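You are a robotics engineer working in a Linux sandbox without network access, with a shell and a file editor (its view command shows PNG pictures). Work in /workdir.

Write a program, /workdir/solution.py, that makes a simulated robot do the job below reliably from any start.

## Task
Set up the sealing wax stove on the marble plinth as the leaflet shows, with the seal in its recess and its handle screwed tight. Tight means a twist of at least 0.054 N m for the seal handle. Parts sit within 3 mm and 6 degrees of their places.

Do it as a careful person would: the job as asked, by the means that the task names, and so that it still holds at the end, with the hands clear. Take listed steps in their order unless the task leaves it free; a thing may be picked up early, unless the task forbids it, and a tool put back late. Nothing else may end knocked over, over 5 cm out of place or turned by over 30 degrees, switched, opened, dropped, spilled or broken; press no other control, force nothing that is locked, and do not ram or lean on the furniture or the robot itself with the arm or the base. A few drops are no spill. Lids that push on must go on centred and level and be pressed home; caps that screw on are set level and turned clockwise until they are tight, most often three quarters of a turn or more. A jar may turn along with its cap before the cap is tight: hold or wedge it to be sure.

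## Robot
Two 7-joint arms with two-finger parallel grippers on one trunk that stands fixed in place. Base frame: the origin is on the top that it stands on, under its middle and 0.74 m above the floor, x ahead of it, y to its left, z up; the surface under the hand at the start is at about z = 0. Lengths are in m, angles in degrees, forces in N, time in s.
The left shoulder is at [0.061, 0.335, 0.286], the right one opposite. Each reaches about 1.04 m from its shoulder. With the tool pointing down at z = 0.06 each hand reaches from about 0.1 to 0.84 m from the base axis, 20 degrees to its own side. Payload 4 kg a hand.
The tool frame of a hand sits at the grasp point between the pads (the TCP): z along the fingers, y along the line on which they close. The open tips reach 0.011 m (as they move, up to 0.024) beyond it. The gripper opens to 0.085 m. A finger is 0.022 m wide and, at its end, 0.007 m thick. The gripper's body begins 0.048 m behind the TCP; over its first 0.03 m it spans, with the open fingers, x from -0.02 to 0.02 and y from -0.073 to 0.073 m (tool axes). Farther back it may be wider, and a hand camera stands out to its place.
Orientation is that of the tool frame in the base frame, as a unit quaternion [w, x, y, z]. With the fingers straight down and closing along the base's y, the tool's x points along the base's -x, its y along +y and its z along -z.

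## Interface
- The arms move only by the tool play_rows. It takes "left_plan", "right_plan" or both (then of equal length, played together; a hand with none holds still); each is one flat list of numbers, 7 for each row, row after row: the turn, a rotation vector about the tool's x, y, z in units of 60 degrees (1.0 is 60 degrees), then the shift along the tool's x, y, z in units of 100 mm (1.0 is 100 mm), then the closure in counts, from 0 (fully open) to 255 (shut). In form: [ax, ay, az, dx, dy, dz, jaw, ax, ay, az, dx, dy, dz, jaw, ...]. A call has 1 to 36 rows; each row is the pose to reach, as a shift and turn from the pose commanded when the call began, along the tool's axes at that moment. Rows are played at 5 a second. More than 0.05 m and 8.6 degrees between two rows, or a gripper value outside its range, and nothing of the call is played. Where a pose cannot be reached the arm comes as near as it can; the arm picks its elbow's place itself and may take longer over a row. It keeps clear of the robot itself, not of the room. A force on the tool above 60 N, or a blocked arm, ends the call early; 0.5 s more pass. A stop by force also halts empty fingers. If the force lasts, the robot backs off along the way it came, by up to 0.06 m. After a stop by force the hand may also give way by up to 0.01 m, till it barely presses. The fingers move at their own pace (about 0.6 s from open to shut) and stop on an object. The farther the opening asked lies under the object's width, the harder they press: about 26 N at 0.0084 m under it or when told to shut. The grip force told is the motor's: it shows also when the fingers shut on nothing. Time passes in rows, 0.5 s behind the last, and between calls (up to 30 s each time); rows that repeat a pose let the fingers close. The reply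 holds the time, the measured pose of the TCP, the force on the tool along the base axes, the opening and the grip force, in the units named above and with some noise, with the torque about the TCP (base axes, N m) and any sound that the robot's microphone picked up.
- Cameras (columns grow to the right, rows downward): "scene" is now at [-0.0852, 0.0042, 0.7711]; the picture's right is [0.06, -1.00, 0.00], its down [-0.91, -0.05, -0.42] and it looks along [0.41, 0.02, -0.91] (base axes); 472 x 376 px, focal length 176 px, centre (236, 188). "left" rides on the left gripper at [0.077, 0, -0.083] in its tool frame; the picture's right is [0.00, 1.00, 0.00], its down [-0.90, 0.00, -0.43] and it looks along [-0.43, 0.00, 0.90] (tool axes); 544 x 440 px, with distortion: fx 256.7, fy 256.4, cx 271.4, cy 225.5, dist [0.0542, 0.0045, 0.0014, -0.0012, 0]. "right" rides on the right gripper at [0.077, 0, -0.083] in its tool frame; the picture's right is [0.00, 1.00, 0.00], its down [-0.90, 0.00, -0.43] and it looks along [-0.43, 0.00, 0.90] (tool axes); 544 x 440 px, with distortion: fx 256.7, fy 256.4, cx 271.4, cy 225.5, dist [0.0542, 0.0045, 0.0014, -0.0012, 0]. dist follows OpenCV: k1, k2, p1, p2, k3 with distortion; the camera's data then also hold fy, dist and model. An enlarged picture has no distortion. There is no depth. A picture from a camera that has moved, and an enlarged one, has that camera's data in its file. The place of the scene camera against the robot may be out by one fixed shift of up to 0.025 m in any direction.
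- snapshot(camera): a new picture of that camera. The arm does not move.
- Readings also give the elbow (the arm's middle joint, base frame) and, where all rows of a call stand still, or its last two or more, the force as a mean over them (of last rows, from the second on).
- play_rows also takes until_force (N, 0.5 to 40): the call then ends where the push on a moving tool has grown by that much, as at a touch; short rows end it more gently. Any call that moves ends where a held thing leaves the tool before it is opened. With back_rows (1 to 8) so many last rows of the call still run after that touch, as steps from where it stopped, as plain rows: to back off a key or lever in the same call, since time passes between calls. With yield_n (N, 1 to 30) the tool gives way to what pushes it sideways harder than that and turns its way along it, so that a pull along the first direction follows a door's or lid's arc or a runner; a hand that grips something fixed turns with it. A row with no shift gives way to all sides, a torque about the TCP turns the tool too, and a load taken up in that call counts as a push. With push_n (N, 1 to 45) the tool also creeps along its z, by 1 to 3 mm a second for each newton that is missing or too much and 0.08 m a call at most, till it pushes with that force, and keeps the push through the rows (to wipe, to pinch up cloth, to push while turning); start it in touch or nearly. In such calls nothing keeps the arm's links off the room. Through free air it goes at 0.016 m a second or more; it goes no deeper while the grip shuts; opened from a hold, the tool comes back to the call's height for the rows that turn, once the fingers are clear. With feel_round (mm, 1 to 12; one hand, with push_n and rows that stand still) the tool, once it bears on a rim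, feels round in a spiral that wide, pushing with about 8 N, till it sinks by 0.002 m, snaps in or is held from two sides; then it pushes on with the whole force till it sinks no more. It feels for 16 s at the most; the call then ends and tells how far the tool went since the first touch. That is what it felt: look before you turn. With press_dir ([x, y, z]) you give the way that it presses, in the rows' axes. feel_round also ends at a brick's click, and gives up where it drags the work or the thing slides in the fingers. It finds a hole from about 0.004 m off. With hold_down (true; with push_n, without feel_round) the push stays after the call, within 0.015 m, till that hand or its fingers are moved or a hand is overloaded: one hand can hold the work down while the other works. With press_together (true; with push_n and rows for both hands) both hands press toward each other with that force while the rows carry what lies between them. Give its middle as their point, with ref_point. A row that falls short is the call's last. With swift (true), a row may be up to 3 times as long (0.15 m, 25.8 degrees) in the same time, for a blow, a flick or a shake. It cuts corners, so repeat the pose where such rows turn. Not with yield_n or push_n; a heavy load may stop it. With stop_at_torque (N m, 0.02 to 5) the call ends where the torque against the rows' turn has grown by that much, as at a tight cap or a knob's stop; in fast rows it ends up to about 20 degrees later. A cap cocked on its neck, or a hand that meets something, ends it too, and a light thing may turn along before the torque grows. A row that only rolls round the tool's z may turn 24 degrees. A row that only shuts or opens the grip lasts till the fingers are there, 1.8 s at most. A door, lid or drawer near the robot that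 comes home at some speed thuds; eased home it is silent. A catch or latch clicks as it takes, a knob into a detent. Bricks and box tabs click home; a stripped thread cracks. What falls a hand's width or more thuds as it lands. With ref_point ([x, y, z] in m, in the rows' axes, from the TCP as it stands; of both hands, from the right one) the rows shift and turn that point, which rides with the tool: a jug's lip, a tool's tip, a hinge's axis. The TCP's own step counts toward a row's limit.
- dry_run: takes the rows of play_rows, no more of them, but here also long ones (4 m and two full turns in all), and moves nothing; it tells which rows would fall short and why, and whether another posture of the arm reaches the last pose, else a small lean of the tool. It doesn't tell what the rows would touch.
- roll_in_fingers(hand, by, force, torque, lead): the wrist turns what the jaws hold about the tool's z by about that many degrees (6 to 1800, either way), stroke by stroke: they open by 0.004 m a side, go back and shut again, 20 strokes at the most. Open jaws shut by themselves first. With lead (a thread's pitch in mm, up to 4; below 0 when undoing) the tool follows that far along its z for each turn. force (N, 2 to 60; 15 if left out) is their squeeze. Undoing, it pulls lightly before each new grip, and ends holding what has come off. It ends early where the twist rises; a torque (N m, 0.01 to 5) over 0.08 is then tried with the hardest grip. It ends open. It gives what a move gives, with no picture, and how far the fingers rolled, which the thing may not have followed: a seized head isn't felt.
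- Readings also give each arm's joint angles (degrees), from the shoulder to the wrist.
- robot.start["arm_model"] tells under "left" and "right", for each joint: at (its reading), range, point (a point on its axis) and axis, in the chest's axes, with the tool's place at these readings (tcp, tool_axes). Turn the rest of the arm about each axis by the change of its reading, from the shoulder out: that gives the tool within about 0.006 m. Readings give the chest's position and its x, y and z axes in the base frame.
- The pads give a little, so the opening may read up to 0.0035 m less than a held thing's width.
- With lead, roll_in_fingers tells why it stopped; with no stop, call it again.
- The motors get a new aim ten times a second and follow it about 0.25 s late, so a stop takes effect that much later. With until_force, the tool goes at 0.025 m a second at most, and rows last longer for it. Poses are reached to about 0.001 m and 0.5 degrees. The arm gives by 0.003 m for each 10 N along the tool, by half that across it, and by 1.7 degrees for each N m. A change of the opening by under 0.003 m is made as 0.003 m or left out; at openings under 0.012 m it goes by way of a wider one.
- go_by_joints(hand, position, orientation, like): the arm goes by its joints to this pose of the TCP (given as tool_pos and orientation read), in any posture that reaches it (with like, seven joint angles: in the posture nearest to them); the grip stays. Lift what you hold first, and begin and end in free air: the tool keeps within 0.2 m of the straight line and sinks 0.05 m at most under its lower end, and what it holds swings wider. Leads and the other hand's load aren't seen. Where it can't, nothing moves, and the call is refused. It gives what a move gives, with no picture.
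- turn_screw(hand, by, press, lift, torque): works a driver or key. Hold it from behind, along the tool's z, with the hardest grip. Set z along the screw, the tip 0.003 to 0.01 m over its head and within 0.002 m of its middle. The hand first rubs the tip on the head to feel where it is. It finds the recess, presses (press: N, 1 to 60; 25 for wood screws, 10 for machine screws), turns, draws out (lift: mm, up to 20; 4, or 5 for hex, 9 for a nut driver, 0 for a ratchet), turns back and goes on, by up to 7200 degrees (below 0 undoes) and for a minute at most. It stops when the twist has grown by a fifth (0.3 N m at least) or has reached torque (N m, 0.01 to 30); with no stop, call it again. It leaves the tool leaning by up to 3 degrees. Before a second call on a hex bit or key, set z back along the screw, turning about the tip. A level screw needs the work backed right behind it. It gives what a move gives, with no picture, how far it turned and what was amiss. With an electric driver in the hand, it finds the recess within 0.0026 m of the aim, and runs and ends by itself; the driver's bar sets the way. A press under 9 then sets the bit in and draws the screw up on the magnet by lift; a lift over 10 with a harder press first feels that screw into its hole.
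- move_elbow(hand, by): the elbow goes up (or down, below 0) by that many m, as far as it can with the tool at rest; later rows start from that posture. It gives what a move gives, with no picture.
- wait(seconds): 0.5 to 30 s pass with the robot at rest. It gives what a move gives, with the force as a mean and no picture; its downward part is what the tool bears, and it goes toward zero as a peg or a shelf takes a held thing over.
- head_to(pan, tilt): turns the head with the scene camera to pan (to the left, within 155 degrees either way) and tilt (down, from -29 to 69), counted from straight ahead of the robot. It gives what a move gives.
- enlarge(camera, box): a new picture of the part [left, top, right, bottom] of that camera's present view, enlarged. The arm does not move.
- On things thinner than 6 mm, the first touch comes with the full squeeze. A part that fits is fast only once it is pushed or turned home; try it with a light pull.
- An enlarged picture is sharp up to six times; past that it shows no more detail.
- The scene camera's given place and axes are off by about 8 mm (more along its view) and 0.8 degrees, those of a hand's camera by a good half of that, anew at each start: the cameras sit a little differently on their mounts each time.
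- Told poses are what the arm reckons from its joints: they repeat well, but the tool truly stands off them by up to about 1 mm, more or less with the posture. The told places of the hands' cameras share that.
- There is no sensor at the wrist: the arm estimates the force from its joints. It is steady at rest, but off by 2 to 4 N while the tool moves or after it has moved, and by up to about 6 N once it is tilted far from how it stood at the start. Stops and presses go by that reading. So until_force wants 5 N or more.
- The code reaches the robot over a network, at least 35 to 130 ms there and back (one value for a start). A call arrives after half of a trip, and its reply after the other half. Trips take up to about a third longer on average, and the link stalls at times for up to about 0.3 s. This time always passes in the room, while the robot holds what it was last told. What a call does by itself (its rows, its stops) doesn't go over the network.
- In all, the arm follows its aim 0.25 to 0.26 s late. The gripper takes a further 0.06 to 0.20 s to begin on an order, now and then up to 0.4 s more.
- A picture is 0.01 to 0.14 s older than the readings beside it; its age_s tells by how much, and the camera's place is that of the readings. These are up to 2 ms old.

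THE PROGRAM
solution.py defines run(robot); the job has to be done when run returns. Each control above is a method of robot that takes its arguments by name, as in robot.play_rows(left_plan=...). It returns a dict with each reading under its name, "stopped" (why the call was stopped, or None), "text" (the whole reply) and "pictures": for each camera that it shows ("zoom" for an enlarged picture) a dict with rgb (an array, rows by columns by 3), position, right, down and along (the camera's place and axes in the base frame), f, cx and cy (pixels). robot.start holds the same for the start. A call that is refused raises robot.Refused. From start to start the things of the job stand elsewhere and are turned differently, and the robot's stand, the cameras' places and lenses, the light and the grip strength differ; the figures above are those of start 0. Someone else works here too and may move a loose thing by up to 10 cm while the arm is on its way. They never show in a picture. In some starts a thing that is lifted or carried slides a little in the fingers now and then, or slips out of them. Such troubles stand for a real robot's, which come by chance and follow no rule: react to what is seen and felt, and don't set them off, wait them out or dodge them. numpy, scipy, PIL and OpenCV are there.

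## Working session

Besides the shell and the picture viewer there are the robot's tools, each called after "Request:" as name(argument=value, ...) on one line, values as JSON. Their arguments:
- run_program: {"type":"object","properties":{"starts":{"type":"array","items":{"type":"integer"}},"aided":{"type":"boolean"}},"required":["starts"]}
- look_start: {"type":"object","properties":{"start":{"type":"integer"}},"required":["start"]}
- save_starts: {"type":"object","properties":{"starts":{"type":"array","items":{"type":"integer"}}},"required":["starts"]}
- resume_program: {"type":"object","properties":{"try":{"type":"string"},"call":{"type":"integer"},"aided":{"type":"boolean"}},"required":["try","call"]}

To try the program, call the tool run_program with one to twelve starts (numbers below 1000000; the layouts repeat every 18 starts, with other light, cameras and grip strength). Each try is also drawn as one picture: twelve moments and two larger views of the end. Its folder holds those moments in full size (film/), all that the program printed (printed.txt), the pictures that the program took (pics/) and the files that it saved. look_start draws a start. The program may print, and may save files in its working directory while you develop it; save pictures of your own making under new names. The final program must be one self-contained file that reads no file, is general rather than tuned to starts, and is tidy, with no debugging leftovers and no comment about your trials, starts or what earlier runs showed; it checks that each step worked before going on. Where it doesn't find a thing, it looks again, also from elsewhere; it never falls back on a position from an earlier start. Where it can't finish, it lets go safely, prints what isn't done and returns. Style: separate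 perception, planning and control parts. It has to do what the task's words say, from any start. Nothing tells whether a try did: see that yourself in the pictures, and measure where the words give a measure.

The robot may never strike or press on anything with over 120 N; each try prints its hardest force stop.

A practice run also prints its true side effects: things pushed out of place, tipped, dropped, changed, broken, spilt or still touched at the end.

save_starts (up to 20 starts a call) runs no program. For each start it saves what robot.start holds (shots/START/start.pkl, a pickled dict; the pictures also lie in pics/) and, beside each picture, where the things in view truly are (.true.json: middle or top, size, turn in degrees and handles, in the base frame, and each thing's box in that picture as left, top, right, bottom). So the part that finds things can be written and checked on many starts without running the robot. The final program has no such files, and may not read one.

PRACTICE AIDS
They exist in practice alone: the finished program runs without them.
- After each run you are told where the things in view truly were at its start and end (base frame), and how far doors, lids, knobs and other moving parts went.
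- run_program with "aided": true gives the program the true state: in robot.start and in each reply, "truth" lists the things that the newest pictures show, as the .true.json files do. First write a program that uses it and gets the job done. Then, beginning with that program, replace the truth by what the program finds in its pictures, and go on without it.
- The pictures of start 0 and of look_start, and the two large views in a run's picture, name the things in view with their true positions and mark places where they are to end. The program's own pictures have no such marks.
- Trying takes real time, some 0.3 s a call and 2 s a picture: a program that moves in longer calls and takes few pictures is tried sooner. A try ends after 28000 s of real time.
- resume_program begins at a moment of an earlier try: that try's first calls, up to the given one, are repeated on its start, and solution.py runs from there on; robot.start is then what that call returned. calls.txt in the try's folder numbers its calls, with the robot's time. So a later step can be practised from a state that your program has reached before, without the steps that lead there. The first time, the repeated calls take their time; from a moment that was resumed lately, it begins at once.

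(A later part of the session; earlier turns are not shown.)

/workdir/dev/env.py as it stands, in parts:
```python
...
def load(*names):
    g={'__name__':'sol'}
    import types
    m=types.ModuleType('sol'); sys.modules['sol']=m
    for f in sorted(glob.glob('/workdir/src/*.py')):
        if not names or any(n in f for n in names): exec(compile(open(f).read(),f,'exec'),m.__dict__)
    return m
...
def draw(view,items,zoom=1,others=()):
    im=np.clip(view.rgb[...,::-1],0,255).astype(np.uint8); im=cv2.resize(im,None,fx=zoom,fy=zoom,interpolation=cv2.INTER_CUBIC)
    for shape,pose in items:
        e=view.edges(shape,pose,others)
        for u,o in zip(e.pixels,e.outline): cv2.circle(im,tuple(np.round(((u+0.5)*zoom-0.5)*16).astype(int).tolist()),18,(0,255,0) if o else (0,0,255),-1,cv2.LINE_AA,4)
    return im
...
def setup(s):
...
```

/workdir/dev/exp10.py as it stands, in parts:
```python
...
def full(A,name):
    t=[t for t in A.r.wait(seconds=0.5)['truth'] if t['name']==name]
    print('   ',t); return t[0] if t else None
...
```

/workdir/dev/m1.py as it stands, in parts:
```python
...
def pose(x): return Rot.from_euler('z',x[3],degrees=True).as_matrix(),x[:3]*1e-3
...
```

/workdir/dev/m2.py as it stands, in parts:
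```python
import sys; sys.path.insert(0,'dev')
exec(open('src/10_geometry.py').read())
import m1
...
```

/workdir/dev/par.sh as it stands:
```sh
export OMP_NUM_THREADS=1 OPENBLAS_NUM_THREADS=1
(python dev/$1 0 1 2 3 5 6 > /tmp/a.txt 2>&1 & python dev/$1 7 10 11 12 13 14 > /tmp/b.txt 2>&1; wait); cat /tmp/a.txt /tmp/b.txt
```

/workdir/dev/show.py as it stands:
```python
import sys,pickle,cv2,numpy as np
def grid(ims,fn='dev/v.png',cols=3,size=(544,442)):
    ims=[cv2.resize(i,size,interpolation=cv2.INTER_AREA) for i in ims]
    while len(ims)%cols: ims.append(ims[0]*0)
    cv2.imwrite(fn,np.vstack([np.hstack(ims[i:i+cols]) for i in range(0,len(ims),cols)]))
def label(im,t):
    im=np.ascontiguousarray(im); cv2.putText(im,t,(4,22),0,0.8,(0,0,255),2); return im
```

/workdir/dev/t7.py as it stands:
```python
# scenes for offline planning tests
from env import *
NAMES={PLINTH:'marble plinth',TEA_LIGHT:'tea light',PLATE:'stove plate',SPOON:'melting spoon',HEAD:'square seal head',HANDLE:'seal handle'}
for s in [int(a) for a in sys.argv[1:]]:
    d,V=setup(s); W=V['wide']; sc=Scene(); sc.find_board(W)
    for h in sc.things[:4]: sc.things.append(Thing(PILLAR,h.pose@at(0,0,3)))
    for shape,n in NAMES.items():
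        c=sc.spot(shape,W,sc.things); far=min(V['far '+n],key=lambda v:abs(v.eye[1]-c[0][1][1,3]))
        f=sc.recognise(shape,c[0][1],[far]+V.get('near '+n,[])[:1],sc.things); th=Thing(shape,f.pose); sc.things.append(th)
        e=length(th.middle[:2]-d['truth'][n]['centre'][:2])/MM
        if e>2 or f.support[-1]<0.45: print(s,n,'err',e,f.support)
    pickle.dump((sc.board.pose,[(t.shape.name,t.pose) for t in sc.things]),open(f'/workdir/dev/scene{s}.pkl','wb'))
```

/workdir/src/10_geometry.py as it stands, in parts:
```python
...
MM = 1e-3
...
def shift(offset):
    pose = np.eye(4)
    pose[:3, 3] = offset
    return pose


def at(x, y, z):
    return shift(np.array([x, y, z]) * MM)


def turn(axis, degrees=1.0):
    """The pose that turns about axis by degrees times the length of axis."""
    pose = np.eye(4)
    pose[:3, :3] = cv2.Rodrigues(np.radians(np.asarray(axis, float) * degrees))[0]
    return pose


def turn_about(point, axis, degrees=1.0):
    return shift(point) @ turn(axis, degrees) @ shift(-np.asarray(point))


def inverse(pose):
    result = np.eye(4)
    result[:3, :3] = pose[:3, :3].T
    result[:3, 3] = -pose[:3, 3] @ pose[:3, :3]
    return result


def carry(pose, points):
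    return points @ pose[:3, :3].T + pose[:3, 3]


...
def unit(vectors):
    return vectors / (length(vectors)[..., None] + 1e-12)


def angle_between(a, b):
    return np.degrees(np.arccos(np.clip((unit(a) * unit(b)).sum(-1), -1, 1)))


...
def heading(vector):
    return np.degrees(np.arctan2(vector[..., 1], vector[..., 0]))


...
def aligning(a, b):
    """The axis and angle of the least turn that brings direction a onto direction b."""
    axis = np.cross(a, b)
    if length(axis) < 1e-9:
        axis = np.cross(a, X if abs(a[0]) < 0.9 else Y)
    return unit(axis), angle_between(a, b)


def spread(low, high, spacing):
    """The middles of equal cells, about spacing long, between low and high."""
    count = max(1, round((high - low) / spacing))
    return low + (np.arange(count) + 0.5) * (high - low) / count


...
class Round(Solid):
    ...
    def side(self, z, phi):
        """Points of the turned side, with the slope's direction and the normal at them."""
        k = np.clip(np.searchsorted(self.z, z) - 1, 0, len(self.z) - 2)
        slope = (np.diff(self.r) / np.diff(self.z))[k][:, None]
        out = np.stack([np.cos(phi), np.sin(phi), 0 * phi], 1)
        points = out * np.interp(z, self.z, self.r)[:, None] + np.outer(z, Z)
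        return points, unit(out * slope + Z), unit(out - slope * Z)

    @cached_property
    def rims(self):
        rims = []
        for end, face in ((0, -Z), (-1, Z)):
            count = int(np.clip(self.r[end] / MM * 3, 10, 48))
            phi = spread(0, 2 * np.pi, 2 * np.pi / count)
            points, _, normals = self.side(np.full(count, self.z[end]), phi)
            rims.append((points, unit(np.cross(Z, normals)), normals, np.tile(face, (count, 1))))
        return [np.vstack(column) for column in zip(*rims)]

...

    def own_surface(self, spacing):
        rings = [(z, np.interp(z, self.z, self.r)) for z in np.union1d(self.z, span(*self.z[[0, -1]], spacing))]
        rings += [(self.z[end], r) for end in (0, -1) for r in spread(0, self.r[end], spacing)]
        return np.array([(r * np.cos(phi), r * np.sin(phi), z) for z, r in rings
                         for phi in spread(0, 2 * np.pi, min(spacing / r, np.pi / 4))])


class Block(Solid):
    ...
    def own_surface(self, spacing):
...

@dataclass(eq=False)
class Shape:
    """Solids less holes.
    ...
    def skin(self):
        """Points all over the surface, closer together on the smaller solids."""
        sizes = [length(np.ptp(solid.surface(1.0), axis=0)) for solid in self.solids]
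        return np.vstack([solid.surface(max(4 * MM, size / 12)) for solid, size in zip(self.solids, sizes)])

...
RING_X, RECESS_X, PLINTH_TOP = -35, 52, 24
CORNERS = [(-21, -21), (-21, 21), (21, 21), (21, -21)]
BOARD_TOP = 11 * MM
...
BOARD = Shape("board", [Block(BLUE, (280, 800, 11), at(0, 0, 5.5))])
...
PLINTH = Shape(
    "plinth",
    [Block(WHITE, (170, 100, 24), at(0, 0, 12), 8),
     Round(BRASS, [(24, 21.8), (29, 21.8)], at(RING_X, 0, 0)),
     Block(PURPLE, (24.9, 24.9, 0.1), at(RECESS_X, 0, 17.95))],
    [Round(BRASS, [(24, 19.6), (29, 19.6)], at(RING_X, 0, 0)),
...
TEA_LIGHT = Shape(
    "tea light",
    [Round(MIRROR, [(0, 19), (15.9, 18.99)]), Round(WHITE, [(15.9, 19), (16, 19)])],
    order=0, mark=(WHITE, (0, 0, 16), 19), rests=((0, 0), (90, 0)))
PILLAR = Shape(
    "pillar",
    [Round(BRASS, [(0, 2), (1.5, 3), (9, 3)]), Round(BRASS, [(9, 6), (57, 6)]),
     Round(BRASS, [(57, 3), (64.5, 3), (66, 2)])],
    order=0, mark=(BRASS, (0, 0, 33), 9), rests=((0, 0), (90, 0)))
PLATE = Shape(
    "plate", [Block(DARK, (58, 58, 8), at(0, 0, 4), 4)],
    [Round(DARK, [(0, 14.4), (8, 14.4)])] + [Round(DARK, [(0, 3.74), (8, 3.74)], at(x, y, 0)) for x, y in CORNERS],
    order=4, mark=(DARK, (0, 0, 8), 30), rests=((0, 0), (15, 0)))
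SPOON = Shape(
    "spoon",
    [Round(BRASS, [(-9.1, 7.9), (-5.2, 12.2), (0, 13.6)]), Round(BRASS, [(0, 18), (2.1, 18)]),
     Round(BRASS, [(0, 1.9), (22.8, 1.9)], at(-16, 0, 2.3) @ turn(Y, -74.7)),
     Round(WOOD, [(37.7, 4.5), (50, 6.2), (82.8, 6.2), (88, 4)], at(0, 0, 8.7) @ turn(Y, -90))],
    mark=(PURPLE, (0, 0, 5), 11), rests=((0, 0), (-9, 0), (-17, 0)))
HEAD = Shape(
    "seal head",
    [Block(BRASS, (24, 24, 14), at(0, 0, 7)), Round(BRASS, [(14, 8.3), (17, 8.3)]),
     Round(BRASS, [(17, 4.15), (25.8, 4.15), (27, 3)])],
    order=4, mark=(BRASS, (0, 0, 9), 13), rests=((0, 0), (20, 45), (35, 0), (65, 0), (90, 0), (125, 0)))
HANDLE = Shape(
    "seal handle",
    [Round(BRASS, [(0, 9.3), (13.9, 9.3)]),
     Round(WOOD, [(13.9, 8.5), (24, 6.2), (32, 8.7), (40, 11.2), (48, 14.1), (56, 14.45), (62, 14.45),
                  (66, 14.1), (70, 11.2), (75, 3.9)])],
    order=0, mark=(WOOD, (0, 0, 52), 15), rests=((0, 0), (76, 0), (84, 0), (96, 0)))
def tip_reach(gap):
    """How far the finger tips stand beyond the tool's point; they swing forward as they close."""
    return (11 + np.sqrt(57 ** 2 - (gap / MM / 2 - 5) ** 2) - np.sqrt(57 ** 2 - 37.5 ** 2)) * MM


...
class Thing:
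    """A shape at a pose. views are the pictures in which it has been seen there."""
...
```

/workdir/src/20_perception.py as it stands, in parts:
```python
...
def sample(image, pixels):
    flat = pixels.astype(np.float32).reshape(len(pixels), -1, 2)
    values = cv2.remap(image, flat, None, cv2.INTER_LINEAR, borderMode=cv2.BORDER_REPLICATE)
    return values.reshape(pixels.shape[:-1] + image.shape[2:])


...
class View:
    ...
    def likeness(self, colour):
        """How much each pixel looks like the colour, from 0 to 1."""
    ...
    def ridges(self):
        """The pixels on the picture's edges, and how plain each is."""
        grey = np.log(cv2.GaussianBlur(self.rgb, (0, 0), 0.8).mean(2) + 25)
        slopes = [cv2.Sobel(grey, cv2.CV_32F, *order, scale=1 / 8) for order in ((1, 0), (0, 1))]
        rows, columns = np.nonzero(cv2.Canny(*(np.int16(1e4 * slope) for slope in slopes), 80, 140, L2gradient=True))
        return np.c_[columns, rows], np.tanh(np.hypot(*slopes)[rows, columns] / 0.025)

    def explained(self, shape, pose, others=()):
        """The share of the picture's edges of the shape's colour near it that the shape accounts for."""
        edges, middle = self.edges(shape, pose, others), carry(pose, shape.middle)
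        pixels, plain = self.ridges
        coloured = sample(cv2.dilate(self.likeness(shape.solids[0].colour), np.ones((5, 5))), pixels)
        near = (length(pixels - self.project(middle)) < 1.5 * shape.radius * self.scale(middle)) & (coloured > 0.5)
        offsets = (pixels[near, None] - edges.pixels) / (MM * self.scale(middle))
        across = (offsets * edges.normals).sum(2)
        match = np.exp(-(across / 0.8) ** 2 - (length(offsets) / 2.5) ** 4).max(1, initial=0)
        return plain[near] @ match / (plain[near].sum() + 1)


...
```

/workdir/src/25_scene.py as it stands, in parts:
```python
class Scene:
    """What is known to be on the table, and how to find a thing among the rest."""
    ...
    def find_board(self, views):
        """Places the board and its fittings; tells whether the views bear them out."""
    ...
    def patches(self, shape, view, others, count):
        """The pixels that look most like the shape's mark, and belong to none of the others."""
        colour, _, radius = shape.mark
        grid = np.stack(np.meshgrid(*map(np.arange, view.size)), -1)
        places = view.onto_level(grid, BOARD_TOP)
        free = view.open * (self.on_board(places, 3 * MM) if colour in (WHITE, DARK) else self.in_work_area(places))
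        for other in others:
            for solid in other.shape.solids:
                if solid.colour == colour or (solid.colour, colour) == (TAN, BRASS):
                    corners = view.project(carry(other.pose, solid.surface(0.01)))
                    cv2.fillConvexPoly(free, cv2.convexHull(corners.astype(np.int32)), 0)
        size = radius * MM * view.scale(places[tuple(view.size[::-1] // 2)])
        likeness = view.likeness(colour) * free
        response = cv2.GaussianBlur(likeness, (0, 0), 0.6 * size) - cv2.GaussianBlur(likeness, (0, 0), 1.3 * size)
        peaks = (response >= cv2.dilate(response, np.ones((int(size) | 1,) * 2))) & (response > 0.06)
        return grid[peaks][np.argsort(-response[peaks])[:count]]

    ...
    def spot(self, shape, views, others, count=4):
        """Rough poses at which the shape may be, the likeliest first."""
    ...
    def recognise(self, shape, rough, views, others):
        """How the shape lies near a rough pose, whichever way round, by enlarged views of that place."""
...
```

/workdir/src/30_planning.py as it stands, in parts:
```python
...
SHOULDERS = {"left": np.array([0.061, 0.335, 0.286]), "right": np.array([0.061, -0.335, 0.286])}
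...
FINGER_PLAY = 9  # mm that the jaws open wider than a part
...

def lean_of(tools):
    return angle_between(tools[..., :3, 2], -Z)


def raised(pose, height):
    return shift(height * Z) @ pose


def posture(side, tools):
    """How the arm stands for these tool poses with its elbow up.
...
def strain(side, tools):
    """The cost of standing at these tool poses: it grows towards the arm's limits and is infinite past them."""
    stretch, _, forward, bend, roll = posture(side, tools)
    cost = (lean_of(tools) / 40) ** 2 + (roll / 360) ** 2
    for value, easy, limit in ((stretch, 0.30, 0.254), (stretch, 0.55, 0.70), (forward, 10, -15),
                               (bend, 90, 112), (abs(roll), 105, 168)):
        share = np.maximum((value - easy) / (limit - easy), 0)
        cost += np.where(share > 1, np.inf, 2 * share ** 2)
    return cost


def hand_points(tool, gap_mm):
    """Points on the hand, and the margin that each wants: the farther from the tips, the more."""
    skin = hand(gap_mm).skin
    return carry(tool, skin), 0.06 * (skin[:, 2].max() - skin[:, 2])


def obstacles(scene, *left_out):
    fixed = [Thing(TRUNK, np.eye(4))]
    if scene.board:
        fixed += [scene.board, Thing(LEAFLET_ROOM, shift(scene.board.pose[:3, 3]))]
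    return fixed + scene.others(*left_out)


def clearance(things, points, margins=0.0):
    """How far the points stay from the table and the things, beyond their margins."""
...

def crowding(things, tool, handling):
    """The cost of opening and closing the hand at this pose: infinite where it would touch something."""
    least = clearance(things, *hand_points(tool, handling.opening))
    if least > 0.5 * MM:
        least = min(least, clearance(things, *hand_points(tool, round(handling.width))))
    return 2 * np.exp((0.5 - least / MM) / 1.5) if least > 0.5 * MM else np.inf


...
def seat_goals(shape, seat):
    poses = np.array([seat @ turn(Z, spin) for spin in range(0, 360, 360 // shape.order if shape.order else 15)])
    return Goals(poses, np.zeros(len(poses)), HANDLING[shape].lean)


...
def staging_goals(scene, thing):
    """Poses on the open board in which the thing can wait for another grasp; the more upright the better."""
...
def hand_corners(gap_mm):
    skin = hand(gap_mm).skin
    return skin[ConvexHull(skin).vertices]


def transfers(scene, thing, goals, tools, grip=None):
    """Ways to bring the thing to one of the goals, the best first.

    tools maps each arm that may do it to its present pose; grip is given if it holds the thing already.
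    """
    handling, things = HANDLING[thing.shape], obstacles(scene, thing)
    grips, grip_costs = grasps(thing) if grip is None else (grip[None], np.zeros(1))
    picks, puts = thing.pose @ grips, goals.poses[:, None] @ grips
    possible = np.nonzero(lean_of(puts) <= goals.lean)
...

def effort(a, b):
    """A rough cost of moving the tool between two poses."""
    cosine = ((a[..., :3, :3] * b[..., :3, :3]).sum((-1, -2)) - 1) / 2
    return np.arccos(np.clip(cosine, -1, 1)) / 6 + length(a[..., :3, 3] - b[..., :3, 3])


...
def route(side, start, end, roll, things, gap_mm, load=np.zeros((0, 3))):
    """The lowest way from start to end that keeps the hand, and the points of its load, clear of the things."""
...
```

```bash
cd /workdir; python - <<'E'
p='src/20_perception.py'; s=open(p).read()
s=s.replace('''        rows, columns = np.nonzero(cv2.Canny(*(np.int16(1e4 * slope) for slope in slopes), 80, 140, L2gradient=True))
        return np.c_[columns, rows], np.tanh(np.hypot(*slopes)[rows, columns] / 0.025)
''','''        steepness = np.hypot(*slopes)
        faintest = 1e4 * max(0.008, 2.5 * np.median(steepness))
        lines = cv2.Canny(*(np.int16(1e4 * slope) for slope in slopes), faintest, 1.7 * faintest, L2gradient=True)
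        rows, columns = np.nonzero(lines * self.open)
        return np.c_[columns, rows], np.tanh(steepness[rows, columns] / 0.025)
''')
s=s.replace("coloured = sample(cv2.dilate(self.likeness(shape.solids[0].colour), np.ones((5, 5))), pixels)","coloured = cv2.dilate(self.likeness(shape.solids[0].colour), np.ones((5, 5)))[pixels[:, 1], pixels[:, 0]]")
open(p,'w').write(s)
E
sh dev/par.sh t5.py | cut -c1-110; cat > /tmp/k.py <<'E'
import sys; sys.path.insert(0,'/workdir/dev')
from env import *
d,V=setup(12); W=V['wide']; sc=Scene(); sc.find_board(W)
c=sc.spot(HANDLE,W,sc.things); print([(round(s,2),p[:3,3]) for s,p in c])
far=V['far seal handle'][-1]
print(sc.recognise(HANDLE,c[0][1],[far],sc.things))
grid([draw(W[1],[(HANDLE,p) for s,p in c]),draw(far,[(HANDLE,c[0][1])]),cv2.cvtColor(np.uint8(255*W[1].likeness(WOOD)),cv2.COLOR_GRAY2BGR)],cols=3)
E
python /tmp/k.py
```

```text
0 1 true 0 [0.28 1.49] z-0.1 t0 m0.44 q0.65 | t118 m0.30 q0.60 | t62 m0.26 q0.50 1.2s
0 2 true 0 [-0.05  0.61] z-0.2 t0 m0.35 q0.61 | t63 m0.20 q0.43 | t122 m0.19 q0.51 2.4s
1 1 true 0 [0.77 0.1 ] z11.0 t0 m0.37 q0.51 | t117 m0.31 q0.56 | t113 m0.27 q0.53 1.1s
1 2 true 0 [0.18 0.27] z10.8 t0 m0.36 q0.52 | t33 m0.20 q0.39 | t23 m0.18 q0.35 2.3s
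2 1 true 0 [-1.18  0.8 ] z10.9 t0 m0.41 q0.56 | t29 m0.24 q0.49 | t71 m0.21 q0.42 1.3s
2 2 true 0 [-1.19  0.48] z10.8 t0 m0.31 q0.52 | t30 m0.14 q0.33 | t33 m0.12 q0.36 2.6s
3 1 true 0 [-1.75  0.32] z-0.0 t0 m0.47 q0.64 | t27 m0.27 q0.50 | t96 m0.26 q0.58 1.3s
3 2 true 0 [-0.36  0.07] z0.1 t0 m0.33 q0.61 | t32 m0.15 q0.37 | t29 m0.15 q0.35 2.4s
5 1 true 0 [-2.31 -0.48] z-0.0 t0 m0.34 q0.50 | t15 m0.27 q0.45 | t110 m0.27 q0.55 1.3s
5 2 true 0 [-0.77 -0.51] z-0.1 t0 m0.25 q0.51 | t126 m0.20 q0.53 | t66 m0.18 q0.42 2.4s
6 1 true 35 [-0.65  1.03] z-0.1 t34 m0.39 q0.69 | t53 m0.23 q0.53 | t32 m0.22 q0.48 1.4s
6 2 true 35 [-0.4  0.4] z-0.1 t35 m0.35 q0.61 | t145 m0.18 q0.60 | t10 m0.17 q0.39 2.5s
7 1 true 34 [0.08 0.04] z-0.2 t35 m0.41 q0.61 | t30 m0.19 q0.37 | t137 m0.14 q0.44 1.4s
7 2 true 34 [-0.38 -0.02] z-0.4 t34 m0.40 q0.60 | t30 m0.18 q0.39 | t136 m0.16 q0.52 2.7s
10 1 true 0 [-1.42  0.44] z11.0 t0 m0.33 q0.45 | t77 m0.25 q0.45 | t23 m0.24 q0.39 1.2s
10 2 true 0 [-0.76 -0.18] z10.9 t0 m0.30 q0.44 | t14 m0.18 q0.36 | t128 m0.16 q0.46 2.5s
11 1 true 126 [ 0.18 -0.27] z-0.2 t125 m0.29 q0.66 | t56 m0.27 q0.51 | t37 m0.17 q0.35 1.3s
11 2 true 126 [-0.39 -0.06] z-0.2 t127 m0.28 q0.63 | t55 m0.22 q0.44 | t89 m0.15 q0.32 2.5s
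12 1 true 0 [-2.25  0.55] z-0.0 t0 m0.35 q0.48 | t97 m0.21 q0.48 | t82 m0.20 q0.40 1.3s
12 2 true 0 [-0.96 -0.41] z2.5 t1 m0.27 q0.49 | t28 m0.15 q0.35 | t127 m0.13 q0.39 2.4s
13 1 true 90 [-1.27  1.47] z-0.1 t93 m0.29 q0.55 | t0 m0.17 q0.34 | t111 m0.10 q0.33 1.3s
13 2 true 90 [-1.64  0.96] z0.4 t89 m0.28 q0.51 | t62 m0.15 q0.34 | t40 m0.15 q0.33 2.4s
14 1 true 0 [-1.16  0.53] z10.9 t0 m0.41 q0.55 | t122 m0.29 q0.56 | t70 m0.28 q0.48 1.2s
14 2 true 0 [-0.28  0.18] z10.9 t0 m0.35 q0.56 | t27 m0.24 q0.44 | t70 m0.22 q0.44 2.4s
[(np.float64(0.48), array([ 0.14, -0.31,  0.  ])), (np.float64(0.29), array([ 0.31, -0.37,  0.02])), (np.float64(0.27), array([ 0.3 , -0.38,  0.03])), (np.float64(0.2), array([0.25, 0.23, 0.02])), (np.float64(0.14), array([0.33, 0.05, 0.04]))]
Fit(pose=array([[ 0.98, -0.21,  0.  ,  0.14],
       [ 0.21,  0.98,  0.  , -0.31],
       [-0.  , -0.  ,  1.  , -0.  ],
       [ 0.  ,  0.  ,  0.  ,  1.  ]]), support=[np.float64(0.16994403889716808)])
```

View /workdir/dev/v.png

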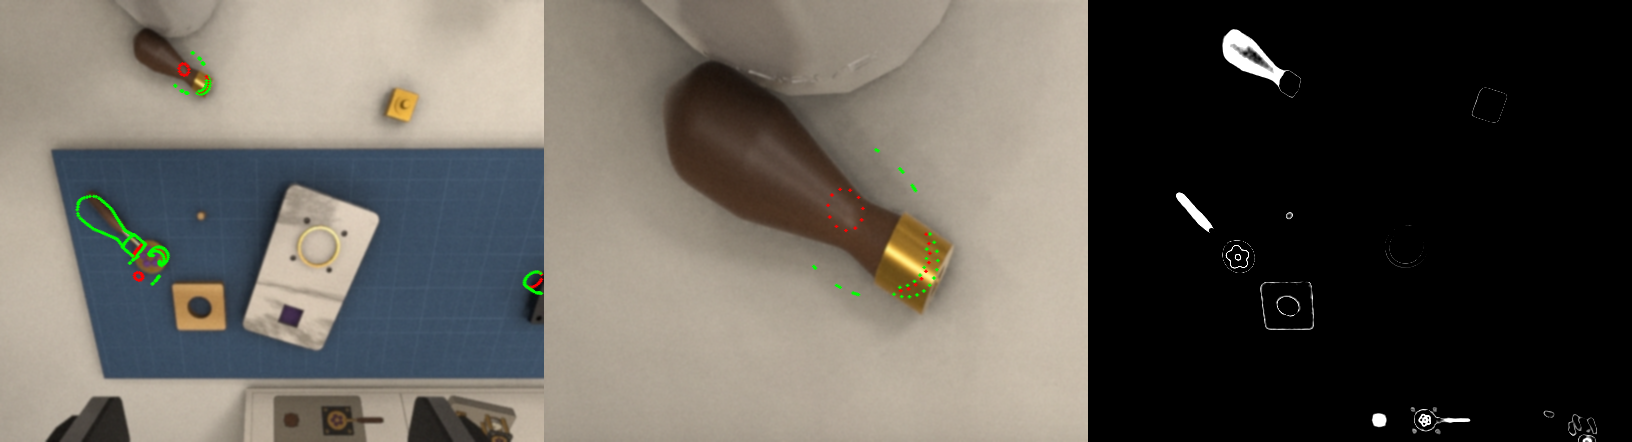

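```bash
cd /workdir; python - <<'E'
p='src/10_geometry.py'; s=open(p).read()
old=s[s.index('    @cached_property\n    def rims'):s.index('    def own_surface(self, spacing):\n        rings')]
new='''    def ring(self, k):
        """The edge points round the profile's kth corner, and whether that is one of the two rims."""
        count = int(np.clip(self.r[k] / MM * 3, 10, 48))
        phi = spread(0, 2 * np.pi, 2 * np.pi / count)
        (points, _, below), (_, _, above) = (self.side(np.full(count, self.z[k] + d), phi) for d in (-1e-7, 1e-7))
        rim = np.full(count, k in (0, len(self.z) - 1))
        if rim[0]:
            above = np.tile(Z if k else -Z, (count, 1))
        return points, unit(np.cross(Z, below)), below, above, rim

    @cached_property
    def rings(self):
        return [np.concatenate(column) for column in zip(*map(self.ring, range(len(self.z))))]

    def own_edges(self, eye):
        *rings, rim = self.rings
        facing = [((eye - rings[0]) * normals).sum(1) > 0 for normals in rings[2:]]
        rings = [column[rim | (facing[0] != facing[1])] for column in rings]
        z = spread(self.z[0], self.z[-1], 2 * MM)
        radius = np.interp(z, self.z, self.r)
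        slope = (np.interp(z + 1e-6, self.z, self.r) - radius) / 1e-6
        cosine = (radius + slope * (eye[2] - z)) / (np.hypot(eye[0], eye[1]) + 1e-9)
        z, half = z[abs(cosine) < 0.9], np.arccos(cosine[abs(cosine) < 0.9])
        points, tangents, normals = self.side(np.r_[z, z], np.arctan2(eye[1], eye[0]) + np.r_[half, -half])
        lean = 0.01 * unit(eye - points)
        limbs = (points, tangents, normals + lean, normals - lean)
        return [np.vstack(pair) for pair in zip(rings, limbs)]

'''
s=s.replace(old,new)
open(p,'w').write(s)
p='src/25_scene.py'; s=open(p).read()
s=s.replace("        likeness = view.likeness(colour) * free\n","        likeness = cv2.morphologyEx(view.likeness(colour), cv2.MORPH_CLOSE, np.ones((int(0.8 * size) | 1,) * 2)) * free\n")
open(p,'w').write(s)

p='src/30_planning.py'; s=open(p).read()
old=s[s.index('@dataclass\nclass Handling'):s.index('def lean_of')]
new='''# The pads close on point, where the part is width wide; their tips reach one of bites beyond it
# and one of offsets to the side (all mm).
Hold = namedtuple("Hold", "point width bites offsets", defaults=[(0,)])
# The holds are in order of preference. The part sinks by depth (mm) into its seat, with the tool
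# leaning by lean at most. Between two grasps it can be set down on the board at any of tilts.
Handling = namedtuple("Handling", "holds depth lean tilts")
HANDLING = {
    TEA_LIGHT: Handling([Hold((0, 0, 8), 38, (6, 1, -1))], 5, 15, (0, 15, 90)),
    PILLAR: Handling([Hold((0, 0, 45), 12, (10, 4), (0, 6, -6))], 9, 62, (90,)),
    PLATE: Handling([Hold((0, 0, 4), 58, (7, 2))], 9, 15, (0,)),
    SPOON: Handling([Hold((-58, 0, 8.7), 12, (6, 3.5))], 9, 25, (0,)),
    HEAD: Handling([Hold((0, 0, 7), 24, (5, 2, -1))], 6, 15, (0, 15, 30, 90, 125)),
    HANDLE: Handling([Hold((0, 0, 57), 29, (10, 6), (0, 5, -5)), Hold((0, 0, 7), 19, (6, 4), (0, 5, -5))], 4, 3, (0, 84)),
}

Posture = namedtuple("Posture", "stretch elbow forward bend roll")
Grip = namedtuple("Grip", "pose width")  # the tool's pose in the part's frame, and the part's width in mm
Transfer = namedtuple("Transfer", "side grip goal")


'''
s=s.replace(old,new)
s=s.replace('''    stretch, _, forward, bend, roll = posture(side, tools)
''','''    stretch, elbow, forward, bend, roll = posture(side, tools)
    from_mast = np.cross(unit((elbow - SHOULDERS[side]) * [1, 1, 0]), SHOULDERS[side])[..., 2]
    from_mast = np.where(elbow[..., 1] / SHOULDERS[side][1] < 0.6, abs(from_mast), 1)
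''')
s=s.replace("(bend, 90, 112), (abs(roll), 105, 168)):","(bend, 90, 112), (abs(roll), 105, 168), (from_mast, 0.16, 0.10)):")
old=s[s.index('def crowding'):s.index('@dataclass\nclass Goals')]
new='''def crowding(things, tool, width):
    """The cost of opening and closing the hand at this pose: infinite where it would touch something."""
    least = clearance(things, *hand_points(tool, width + FINGER_PLAY))
    if least > 0.5 * MM:
        least = min(least, clearance(things, *hand_points(tool, width)))
    return 2 * np.exp((0.5 - least / MM) / 1.5) if least > 0.5 * MM else np.inf


def grasps(thing):
    """The grips in which the thing can be taken from above, and their costs."""
    order, up = thing.shape.order, thing.pose[2, :3]
    first = unit(np.cross(up, Z)) if order == 0 and abs(up[2]) < 0.95 else Y
    frames = []
    for spin in range(0, 360, {0: 15, 1: 180, 4: 90}[order]):
        closing = carry(turn(Z, spin), first)
        if abs(closing @ up) < 0.5:
            down = unit(closing * (closing @ up) - up)
            frames.append(np.eye(4))
            frames[-1][:3, :3] = np.c_[np.cross(closing, down), closing, down]
    grips, costs = [], []
    for rank, hold in enumerate(HANDLING[thing.shape].holds):
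        for lean, bite, offset in product(range(-60, 61, 10), hold.bites, hold.offsets):
            approach = turn(Y, lean) @ at(offset, 0, bite - tip_reach(hold.width * MM) / MM)
            grips += [Grip(pose, hold.width) for pose in at(*hold.point) @ np.reshape(frames, (-1, 4, 4)) @ approach]
            costs += [2 * rank + 0.08 * (hold.bites[0] - bite) + 0.05 * abs(offset)] * len(frames)
    return grips, np.array(costs)


'''
s=s.replace(old,new)
old=s[s.index('def transfers'):s.index('def effort')]
new='''def transfers(scene, thing, goals, tools, held=None):
    """Ways to bring the thing to one of the goals, the best first.

    tools maps each arm that may do it to its present pose; held is the grip if it has the thing already.
    """
    things = obstacles(scene, thing)
    grips, grip_costs = ([held], 0) if held else grasps(thing)
    if not grips or not len(goals.poses):
        return
    poses = np.array([grip.pose for grip in grips])
    picks, puts = thing.pose @ poses, goals.poses[:, None] @ poses
    possible = np.nonzero(lean_of(puts) <= goals.lean)
    lowest = (puts[possible][:, 2, :3].astype(np.float32) @ hand_corners(grips[0].width).T).min(1)
    possible = tuple(index[lowest + puts[possible][:, 2, 3] > BOARD_TOP] for index in possible)
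    costs = np.full((len(tools), *puts.shape[:2]), np.inf)
    for k, (side, tool) in enumerate(tools.items()):
        costs[k][possible] = strain(side, puts[possible])
        costs[k] += goals.costs[:, None] + grip_costs
        costs[k] += effort(tool, puts) if held else strain(side, picks) + effort(tool, picks) + effort(picks, puts) / 2
    pick_checked, put_checked = np.full(len(grips), bool(held)), np.zeros(puts.shape[:2], bool)
    for _ in range(2500):
        arm, goal, grasp = np.unravel_index(costs.argmin(), costs.shape)
        if np.isinf(costs[arm, goal, grasp]):
            return
        if not pick_checked[grasp]:
            costs[:, :, grasp] += crowding(things, picks[grasp], grips[grasp].width)
            pick_checked[grasp] = True
        elif not put_checked[goal, grasp]:
            costs[:, goal, grasp] += crowding(things, puts[goal, grasp], grips[grasp].width)
            put_checked[goal, grasp] = True
        else:
            yield Transfer(list(tools)[arm], grips[grasp], goals.poses[goal])
            alike = effort(puts[goal, grasp], puts) if held else effort(picks[grasp], picks)
            costs[arm] = np.where(alike < 0.05, np.inf, costs[arm])


'''
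s=s.replace(old,new)
s=s.replace("    return skin[ConvexHull(skin).vertices]","    return skin[ConvexHull(skin).vertices].astype(np.float32)")
open(p,'w').write(s)
E
sh dev/par.sh t7.py
cat > dev/t8.py <<'E'
from env import *
SH={v.name:v for v in vars(S).values() if isinstance(v,Shape)}
def load_scene(s):
    b,th=pickle.load(open(f'/workdir/dev/scene{s}.pkl','rb')); sc=Scene(); sc.board=Thing(BOARD,b); sc.things=[Thing(SH[n],p) for n,p in th]; return sc
def seats(P):
    return [(TEA_LIGHT,P@at(RING_X,0,24))]+[(PILLAR,P@at(RING_X+x,y,15)) for x,y in CORNERS]+[(PLATE,P@at(RING_X,0,72)),(SPOON,P@at(RING_X,0,80)),(HEAD,P@at(RECESS_X,0,18)),(HANDLE,P@at(RECESS_X,0,41))]
def pd(side,T):
    p=posture(side,T); return f"lean{lean_of(T):.0f} d{p.stretch:.2f} f{p.forward:.0f} b{p.bend:.0f} r{p.roll:.0f}"
if __name__=='__main__':
  for s in [int(a) for a in sys.argv[1:]]:
    sc=load_scene(s); P=[t for t in sc.things if t.shape is PLINTH][0].pose; done=[]
    tools={'left':shift([0.39,0.15,0.34])@turn(X,180),'right':shift([0.39,-0.19,0.34])@turn(X,180)}
    print(s)
    for shape,seat in seats(P):
        th=[t for t in sc.things if t.shape is shape and t not in done][0]; done.append(th)
        for k in range(4):
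            t0=time.time(); tr=next(transfers(sc,th,seat_goals(shape,seat),tools),None); kind='seat'
            if tr is None: tr=next(transfers(sc,th,staging_goals(sc,th),tools),None); kind='stage'
            if tr is None: print('   ',shape.name,'NO PLAN',time.time()-t0); break
            pick,put=th.pose@tr.grip.pose,tr.goal@tr.grip.pose; t1=time.time()
            O=obstacles(sc,th); c=[crowding(O,T,tr.grip.width) for T in (pick,put)]
            r=route(tr.side,raised(pick,0.045),raised(put,0.04),posture(tr.side,pick).roll,O,tr.grip.width,carry(inverse(tr.grip.pose),shape.skin[::4]))
            odd=kind!='seat' or max(c)>0.9 or max(strain(tr.side,pick),strain(tr.side,put))>0.9 or r is None or t1-t0>1.5
            if odd: print(f"   {shape.name[-6:]:6} {kind} t{angle_between(th.pose[:3,2],Z):.0f}>{angle_between(tr.goal[:3,2],Z):.0f} {tr.side[0]} w{tr.grip.width} | {pd(tr.side,pick)} | {pd(tr.side,put)} | c{np.array(c)} rows {r and len(r)} {t1-t0:.1f}s {time.time()-t1:.1f}s")
            th.pose=tr.goal; tools[tr.side]=raised(put,0.06)
            if kind=='seat': break
            ax,ti=aligning(th.pose[:3,2],Z)
            if ti<40: th.pose=turn_about(th.middle,ax,ti)@th.pose; th.pose=raised(th.pose,BOARD_TOP-th.bottom)
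E
sh dev/par.sh t8.py
```

```text
7 melting spoon err 2.357365049102076 [np.float64(0.6821762270916734), np.float64(0.6769441133268719)]
10 square seal head err 0.7777001240171331 [np.float64(0.47596604183415775), np.float64(0.4308814975212427)]
12 seal handle err 2.377292954342261 [np.float64(0.6936508864787972)]
0
    light seat t0>0 r w38 | lean0 d0.59 f53 b53 r-35 | lean0 d0.48 f39 b41 r-10 | c[0.01 0.19] rows 7 1.5s 0.0s
   l head seat t0>0 l w24 | lean0 d0.61 f56 b55 r-76 | lean0 d0.37 f30 b28 r-31 | c[1.49 0.74] rows 10 0.1s 0.0s
   handle stage t84>0 l w29 | lean30 d0.45 f46 b49 r-32 | lean54 d0.35 f48 b53 r-7 | c[0.11 0.  ] rows 30 0.3s 0.1s
1
    light seat t0>0 l w38 | lean0 d0.33 f31 b21 r-54 | lean0 d0.50 f40 b43 r-39 | c[0.01 0.19] rows 5 2.4s 0.0s
   handle stage t84>0 r w29 | lean42 d0.36 f46 b53 r17 | lean44 d0.50 f50 b67 r148 | c[1.58 0.  ] rows 28 0.8s 0.1s
2
   handle stage t83>0 r w29 | lean40 d0.39 f46 b56 r-1 | lean43 d0.28 f39 b43 r-5 | c[0.06 0.  ] rows 22 0.2s 0.1s
3
    light seat t0>0 r w38 | lean0 d0.49 f42 b39 r-42 | lean0 d0.36 f29 b28 r-33 | c[0.   0.19] rows 4 2.6s 0.0s
   handle stage t85>0 r w29 | lean40 d0.30 f46 b39 r0 | lean45 d0.35 f42 b43 r18 | c[0.13 0.  ] rows 19 0.2s 0.1s
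5
    light seat t0>0 r w38 | lean0 d0.39 f35 b28 r-44 | lean0 d0.38 f30 b30 r-30 | c[0.01 0.19] rows 4 2.1s 0.0s
   l head seat t0>0 l w24 | lean0 d0.63 f59 b59 r-128 | lean0 d0.54 f46 b48 r-66 | c[0.82 0.74] rows 10 0.1s 0.0s
   handle stage t84>0 r w29 | lean52 d0.31 f54 b46 r155 | lean33 d0.31 f32 b33 r-27 | c[0.55 0.  ] rows None 0.3s 0.1s
6
    light seat t0>0 l w38 | lean0 d0.49 f43 b40 r-39 | lean0 d0.51 f42 b45 r-57 | c[0.02 0.19] rows 4 2.6s 0.0s
   l head stage t35>0 r w24 | lean12 d0.35 f34 b32 r-65 | lean33 d0.56 f55 b74 r-20 | c[0.17 0.23] rows 5 0.1s 0.0s
   handle stage t85>0 r w29 | lean40 d0.27 f45 b37 r7 | lean45 d0.30 f40 b44 r-8 | c[0.26 0.17] rows 23 0.5s 0.1s
7
    light seat t0>0 l w38 | lean0 d0.30 f29 b16 r-49 | lean0 d0.52 f43 b46 r-51 | c[0.01 0.19] rows 6 2.1s 0.0s
   spoon  seat t2>0 r w12 | lean0 d0.35 f31 b24 r83 | lean2 d0.41 f25 b39 r22 | c[1. 0.] rows 8 0.0s 0.0s
   l head stage t34>0 l w24 | lean23 d0.51 f48 b16 r-102 | lean38 d0.38 f45 b46 r-20 | c[0.08 0.47] rows 13 0.1s 0.1s
   handle stage t84>0 l w29 | lean33 d0.55 f54 b13 r-80 | lean53 d0.52 f56 b82 r-18 | c[0.31 0.01] rows 17 0.2s 0.1s
10
    light seat t0>0 l w38 | lean0 d0.39 f35 b27 r-25 | lean0 d0.55 f46 b50 r-56 | c[0.01 0.19] rows 9 1.6s 0.0s
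   l head seat t0>0 l w24 | lean0 d0.68 f65 b70 r-23 | lean0 d0.62 f54 b59 r-36 | c[0.01 0.74] rows 7 0.2s 0.0s
   handle stage t96>84 l w29 | lean18 d0.64 f62 b56 r-39 | lean27 d0.42 f41 b46 r4 | c[0.58 0.35] rows 14 0.3s 0.0s
   handle stage t84>0 l w29 | lean10 d0.33 f32 b14 r98 | lean74 d0.32 f66 b71 r-162 | c[0.17 0.  ] rows 58 0.4s 0.1s
11
    light seat t0>0 l w38 | lean0 d0.42 f37 b31 r-26 | lean0 d0.37 f29 b28 r-33 | c[0.01 0.19] rows 3 2.0s 0.0s
   l head stage t127>30 r w24 | lean60 d0.29 f63 b50 r159 | lean37 d0.45 f48 b53 r-30 | c[0.1  0.07] rows 60 0.1s 0.1s
   handle stage t85>0 l w29 | lean40 d0.35 f44 b31 r-6 | lean45 d0.47 f49 b56 r-36 | c[0.11 0.  ] rows 29 0.2s 0.0s
12
    light seat t0>0 l w38 | lean0 d0.38 f34 b27 r-23 | lean0 d0.58 f49 b54 r-62 | c[0.01 0.19] rows 12 1.9s 0.0s
   spoon  seat t9>0 r w12 | lean10 d0.26 f28 b17 r23 | lean19 d0.33 f20 b47 r-29 | c[0.06 0.  ] rows 8 0.0s 0.0s
   l head seat t2>0 r w24 | lean10 d0.30 f32 b24 r-2 | lean11 d0.39 f33 b38 r33 | c[0.01 1.91] rows 12 0.3s 0.1s
   handle stage t83>84 l w19 | lean20 d0.56 f53 b34 r-115 | lean19 d0.35 f35 b23 r-54 | c[0.44 0.2 ] rows 14 0.5s 0.0s
   handle stage t84>0 l w29 | lean20 d0.48 f45 b52 r32 | lean64 d0.36 f56 b64 r-1 | c[0.09 0.  ] rows 51 0.2s 0.1s
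13
    light seat t0>0 r w38 | lean0 d0.51 f44 b42 r-38 | lean0 d0.42 f34 b34 r-20 | c[0.01 0.19] rows 4 1.8s 0.0s
   l head stage t93>30 r w24 | lean10 d0.27 f30 b9 r72 | lean53 d0.34 f53 b53 r-1 | c[0.07 0.07] rows 34 0.1s 0.0s
   handle stage t84>0 r w29 | lean42 d0.45 f51 b65 r-19 | lean44 d0.32 f39 b38 r11 | c[0.56 0.  ] rows 40 0.6s 0.1s
14
    light seat t0>0 r w38 | lean0 d0.61 f56 b57 r-70 | lean0 d0.40 f32 b32 r-36 | c[0.   0.19] rows 9 1.6s 0.0s
    spoon NO PLAN 0.10929608345031738
   handle stage t76>0 r w29 | lean40 d0.34 f45 b48 r-4 | lean36 d0.35 f37 b20 r-18 | c[0.19 0.  ] rows 18 0.2s 0.1s
```

```bash
cd /workdir; cat > /tmp/k.py <<'E'
import sys; sys.path.insert(0,'/workdir/dev')
from t8 import *
sc=load_scene(14); th=[t for t in sc.things if t.shape is SPOON][0]; print(th.pose, sc.board.pose[:3,3])
G,C=grasps(th); O=obstacles(sc,th)
for g in G:
    T=th.pose@g.pose
    if lean_of(T)<32:
        pts,m=hand_points(T,21)
        print(pd('right',T),'xhead %.0f'%heading(T[:3,0]),'z',T[:3,2],'strain %.1f %.1f'%(strain('right',T),strain('left',T)),[(o.shape.name,round(clearance([o],pts+[0,0,0],m)/MM,1)) for o in O if o.shape in(LEAFLET_ROOM,BOARD)])
E
python /tmp/k.py
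```

```text
[[-0.93 -0.21  0.3   0.45]
 [ 0.21 -0.98 -0.06 -0.21]
 [ 0.3   0.01  0.95  0.02]
 [ 0.    0.    0.    1.  ]] [ 0.34  0.04 -0.  ]
lean30 d0.61 f60 b80 r-16 xhead -13 z [-0.49  0.1  -0.87] strain 0.9 inf [('board', np.float64(4.1)), ('leaflet', np.float64(-32.7))]
lean30 d0.32 f40 b24 r-164 xhead 168 z [ 0.49 -0.11 -0.87] strain 2.5 0.8 [('board', np.float64(4.1)), ('leaflet', np.float64(-14.4))]
lean30 d0.61 f60 b80 r-16 xhead -13 z [-0.49  0.1  -0.87] strain 0.9 inf [('board', np.float64(6.2)), ('leaflet', np.float64(-32.8))]
lean30 d0.32 f40 b24 r-164 xhead 168 z [ 0.49 -0.11 -0.87] strain 2.5 0.8 [('board', np.float64(6.2)), ('leaflet', np.float64(-12.3))]
lean20 d0.56 f53 b65 r-17 xhead -12 z [-0.34  0.07 -0.94] strain 0.3 inf [('board', np.float64(5.1)), ('leaflet', np.float64(-32.9))]
lean20 d0.36 f38 b12 r71 xhead 168 z [ 0.33 -0.08 -0.94] strain 0.3 1.1 [('board', np.float64(5.1)), ('leaflet', np.float64(-15.3))]
lean20 d0.56 f53 b65 r-17 xhead -12 z [-0.34  0.07 -0.94] strain 0.3 inf [('board', np.float64(7.5)), ('leaflet', np.float64(-32.6))]
lean20 d0.36 f37 b12 r73 xhead 168 z [ 0.33 -0.08 -0.94] strain 0.3 1.1 [('board', np.float64(7.5)), ('leaflet', np.float64(-13.5))]
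lean10 d0.51 f47 b50 r-20 xhead -12 z [-0.17  0.03 -0.98] strain 0.1 inf [('board', np.float64(6.1)), ('leaflet', np.float64(-31.9))]
lean10 d0.41 f39 b20 r135 xhead 168 z [ 0.17 -0.04 -0.98] strain 0.7 1.9 [('board', np.float64(6.1)), ('leaflet', np.float64(-15.8))]
lean10 d0.51 f46 b50 r-21 xhead -12 z [-0.17  0.03 -0.98] strain 0.1 inf [('board', np.float64(8.6)), ('leaflet', np.float64(-31.3))]
lean10 d0.41 f38 b20 r135 xhead 168 z [ 0.17 -0.04 -0.98] strain 0.7 1.9 [('board', np.float64(8.6)), ('leaflet', np.float64(-14.3))]
lean0 d0.46 f42 b35 r-27 xhead -12 z [-0.   -0.01 -1.  ] strain 0.0 inf [('board', np.float64(7.3)), ('leaflet', np.float64(-28.7))]
lean0 d0.46 f42 b35 r153 xhead 168 z [-0.   -0.01 -1.  ] strain 1.3 inf [('board', np.float64(7.3)), ('leaflet', np.float64(-16.1))]
lean0 d0.46 f41 b35 r-27 xhead -12 z [-0.   -0.01 -1.  ] strain 0.0 inf [('board', np.float64(9.8)), ('leaflet', np.float64(-28.5))]
lean0 d0.46 f41 b35 r153 xhead 168 z [-0.   -0.01 -1.  ] strain 1.3 inf [('board', np.float64(9.8)), ('leaflet', np.float64(-14.9))]
lean10 d0.41 f39 b20 r-45 xhead -12 z [ 0.17 -0.04 -0.98] strain 0.1 1.4 [('board', np.float64(6.1)), ('leaflet', np.float64(-26.6))]
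lean10 d0.51 f47 b50 r160 xhead 168 z [-0.17  0.03 -0.98] strain 1.8 inf [('board', np.float64(6.1)), ('leaflet', np.float64(-27.9))]
lean10 d0.41 f38 b20 r-45 xhead -12 z [ 0.17 -0.04 -0.98] strain 0.1 1.4 [('board', np.float64(8.6)), ('leaflet', np.float64(-26.4))]
lean10 d0.51 f46 b50 r159 xhead 168 z [-0.17  0.03 -0.98] strain 1.8 inf [('board', np.float64(8.6)), ('leaflet', np.float64(-27.9))]
lean20 d0.36 f38 b12 r-109 xhead -12 z [ 0.33 -0.08 -0.94] strain 0.3 0.8 [('board', np.float64(5.1)), ('leaflet', np.float64(-15.3))]
lean20 d0.56 f53 b65 r163 xhead 168 z [-0.34  0.07 -0.94] strain 2.1 inf [('board', np.float64(5.1)), ('leaflet', np.float64(-32.5))]
lean20 d0.36 f37 b12 r-107 xhead -12 z [ 0.33 -0.08 -0.94] strain 0.3 0.8 [('board', np.float64(7.5)), ('leaflet', np.float64(-13.5))]
lean20 d0.56 f53 b65 r163 xhead 168 z [-0.34  0.07 -0.94] strain 2.1 inf [('board', np.float64(7.5)), ('leaflet', np.float64(-32.4))]
lean30 d0.32 f40 b24 r16 xhead -12 z [ 0.49 -0.11 -0.87] strain 0.6 0.8 [('board', np.float64(4.1)), ('leaflet', np.float64(-14.4))]
lean30 d0.61 f60 b80 r164 xhead 167 z [-0.49  0.1  -0.87] strain 2.9 inf [('board', np.float64(4.1)), ('leaflet', np.float64(-33.9))]
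lean30 d0.32 f40 b24 r16 xhead -12 z [ 0.49 -0.11 -0.87] strain 0.6 0.8 [('board', np.float64(6.2)), ('leaflet', np.float64(-12.3))]
lean30 d0.61 f60 b80 r164 xhead 167 z [-0.49  0.1  -0.87] strain 2.9 inf [('board', np.float64(6.2)), ('leaflet', np.float64(-34.0))]
```

```bash
cd /workdir; ls runs/012_start0/pics | sed -n 7,16p; head -12 runs/012_start0/calls.txt | cut -c1-160; du -sh runs/012_start0 runs/012_start0/log.pkl; python - <<'E'
import pickle,numpy as np
d=pickle.load(open('runs/012_start0/log.pkl','rb')); e=d['log'][0]
print({k:(v if k!='rgb' else v.shape) for k,v in e['pic'].items()}); print(e['st']['left_orientation'],e['st']['left_tool_pos']); e=d['log'][-1];print(e['st']['right_orientation'],list(e['st']))
print(set(x['pic']['rgb'].shape for x in d['log']))
E
cut -c1-400 runs/011_start58/printed.txt | tail -12
```

```text
005_zoom.json
005_zoom.png
006_zoom.json
006_zoom.png
007_zoom.json
007_zoom.png
008_zoom.json
008_zoom.png
009_zoom.json
009_zoom.png
1 4.1 s play_rows
2 6.1 s play_rows
3 7.2 s wait
4 7.3 s enlarge
5 7.4 s enlarge
6 7.5 s enlarge
7 7.6 s enlarge
8 7.7 s enlarge
9 7.8 s enlarge
10 7.9 s enlarge
11 8.0 s enlarge
12 8.1 s enlarge
29M	runs/012_start0
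{'position': array([0.1914, 0.2008, 0.4384]), 'right': array([2.1e-03, 1.0e+00, 6.0e-04]), 'down': array([ 0.9031, -0.0022,  0.4295]), 'along': array([ 4.295e-01, -3.000e-04, -9.031e-01]), 'f': 379.6, 'cx': 271.8, 'cy': 323.1, 'age_s': 0.019, 'rgb': (442, 544, 3)}
[0.0, 0.0, 1.0, 0.001] [0.2664, 0.2002, 0.3572]
[-0.001, 0.766, -0.643, -0.001] ['stopped', 'time_s', 'left_tool_pos', 'left_orientation', 'left_ft_force', 'left_mean force', 'left_torque', 'left_finger_gap', 'left_grip_force', 'left_joint angles', 'left_elbow', 'right_tool_pos', 'right_orientation', 'right_ft_force', 'right_mean force', 'right_torque', 'right_finger_gap', 'right_grip_force', 'right_joint angles', 'right_elbow', 'chest position', 'chest axes', 'head pan, tilt', 'truth']
{(442, 544, 3)}
undo 316.3 Tz [-0.12, -0.12, -0.12] toolyaw 8.1 [(-83.0, 0.047), (92.0, 0.029), (-90.0, 0.011)] None []
undo 320.7 Tz [-0.1, -0.1, -0.09] toolyaw 10.2 [(-82.0, 0.047), (92.0, 0.029), (-90.0, 0.011)] None []
undo 325.1 Tz [-0.1, -0.1, -0.09] toolyaw 12.3 [(-79.0, 0.047), (92.0, 0.029), (-90.0, 0.011)] None []
undo 329.4 Tz [-0.1, -0.09, -0.1] toolyaw 14.2 [(-78.0, 0.047), (92.0, 0.029), (-90.0, 0.011)] None []
undo 333.9 Tz [-0.15, -0.14, -0.14] toolyaw 15.8 [(-76.0, 0.047), (92.0, 0.029), (-90.0, 0.011)] None []
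undo 338.5 Tz [-0.14, -0.15, -0.12] toolyaw 18.2 [(-74.0, 0.047), (92.0, 0.029), (-90.0, 0.011)] None []
undo 342.9 Tz [-0.09, -0.08, -0.08] toolyaw 20.4 [(-72.0, 0.047), (92.0, 0.029), (-90.0, 0.011)] None []
undo 347.2 Tz [-0.19, -0.18, -0.19] toolyaw 22.0 [(-70.0, 0.047), (92.0, 0.029), (-90.0, 0.011)] None []
undo 351.6 Tz [-0.22, -0.22, -0.22] toolyaw 24.0 [(-68.0, 0.047), (92.0, 0.029), (-90.0, 0.011)] None []
undo 356.1 Tz [-0.17, -0.17, -0.16] toolyaw 26.2 [(-66.0, 0.047), (92.0, 0.029), (-90.0, 0.011)] None []
undo 360.5 Tz [-0.06, -0.07, -0.07] toolyaw 28.2 [(-64.0, 0.047), (92.0, 0.029), (-90.0, 0.011)] None []
undo 364.9 Tz [-0.13, -0.13, -0.12] toolyaw 30.0 [(-62.0, 0.047), (92.0, 0.029), (-90.0, 0.011)] None []
```

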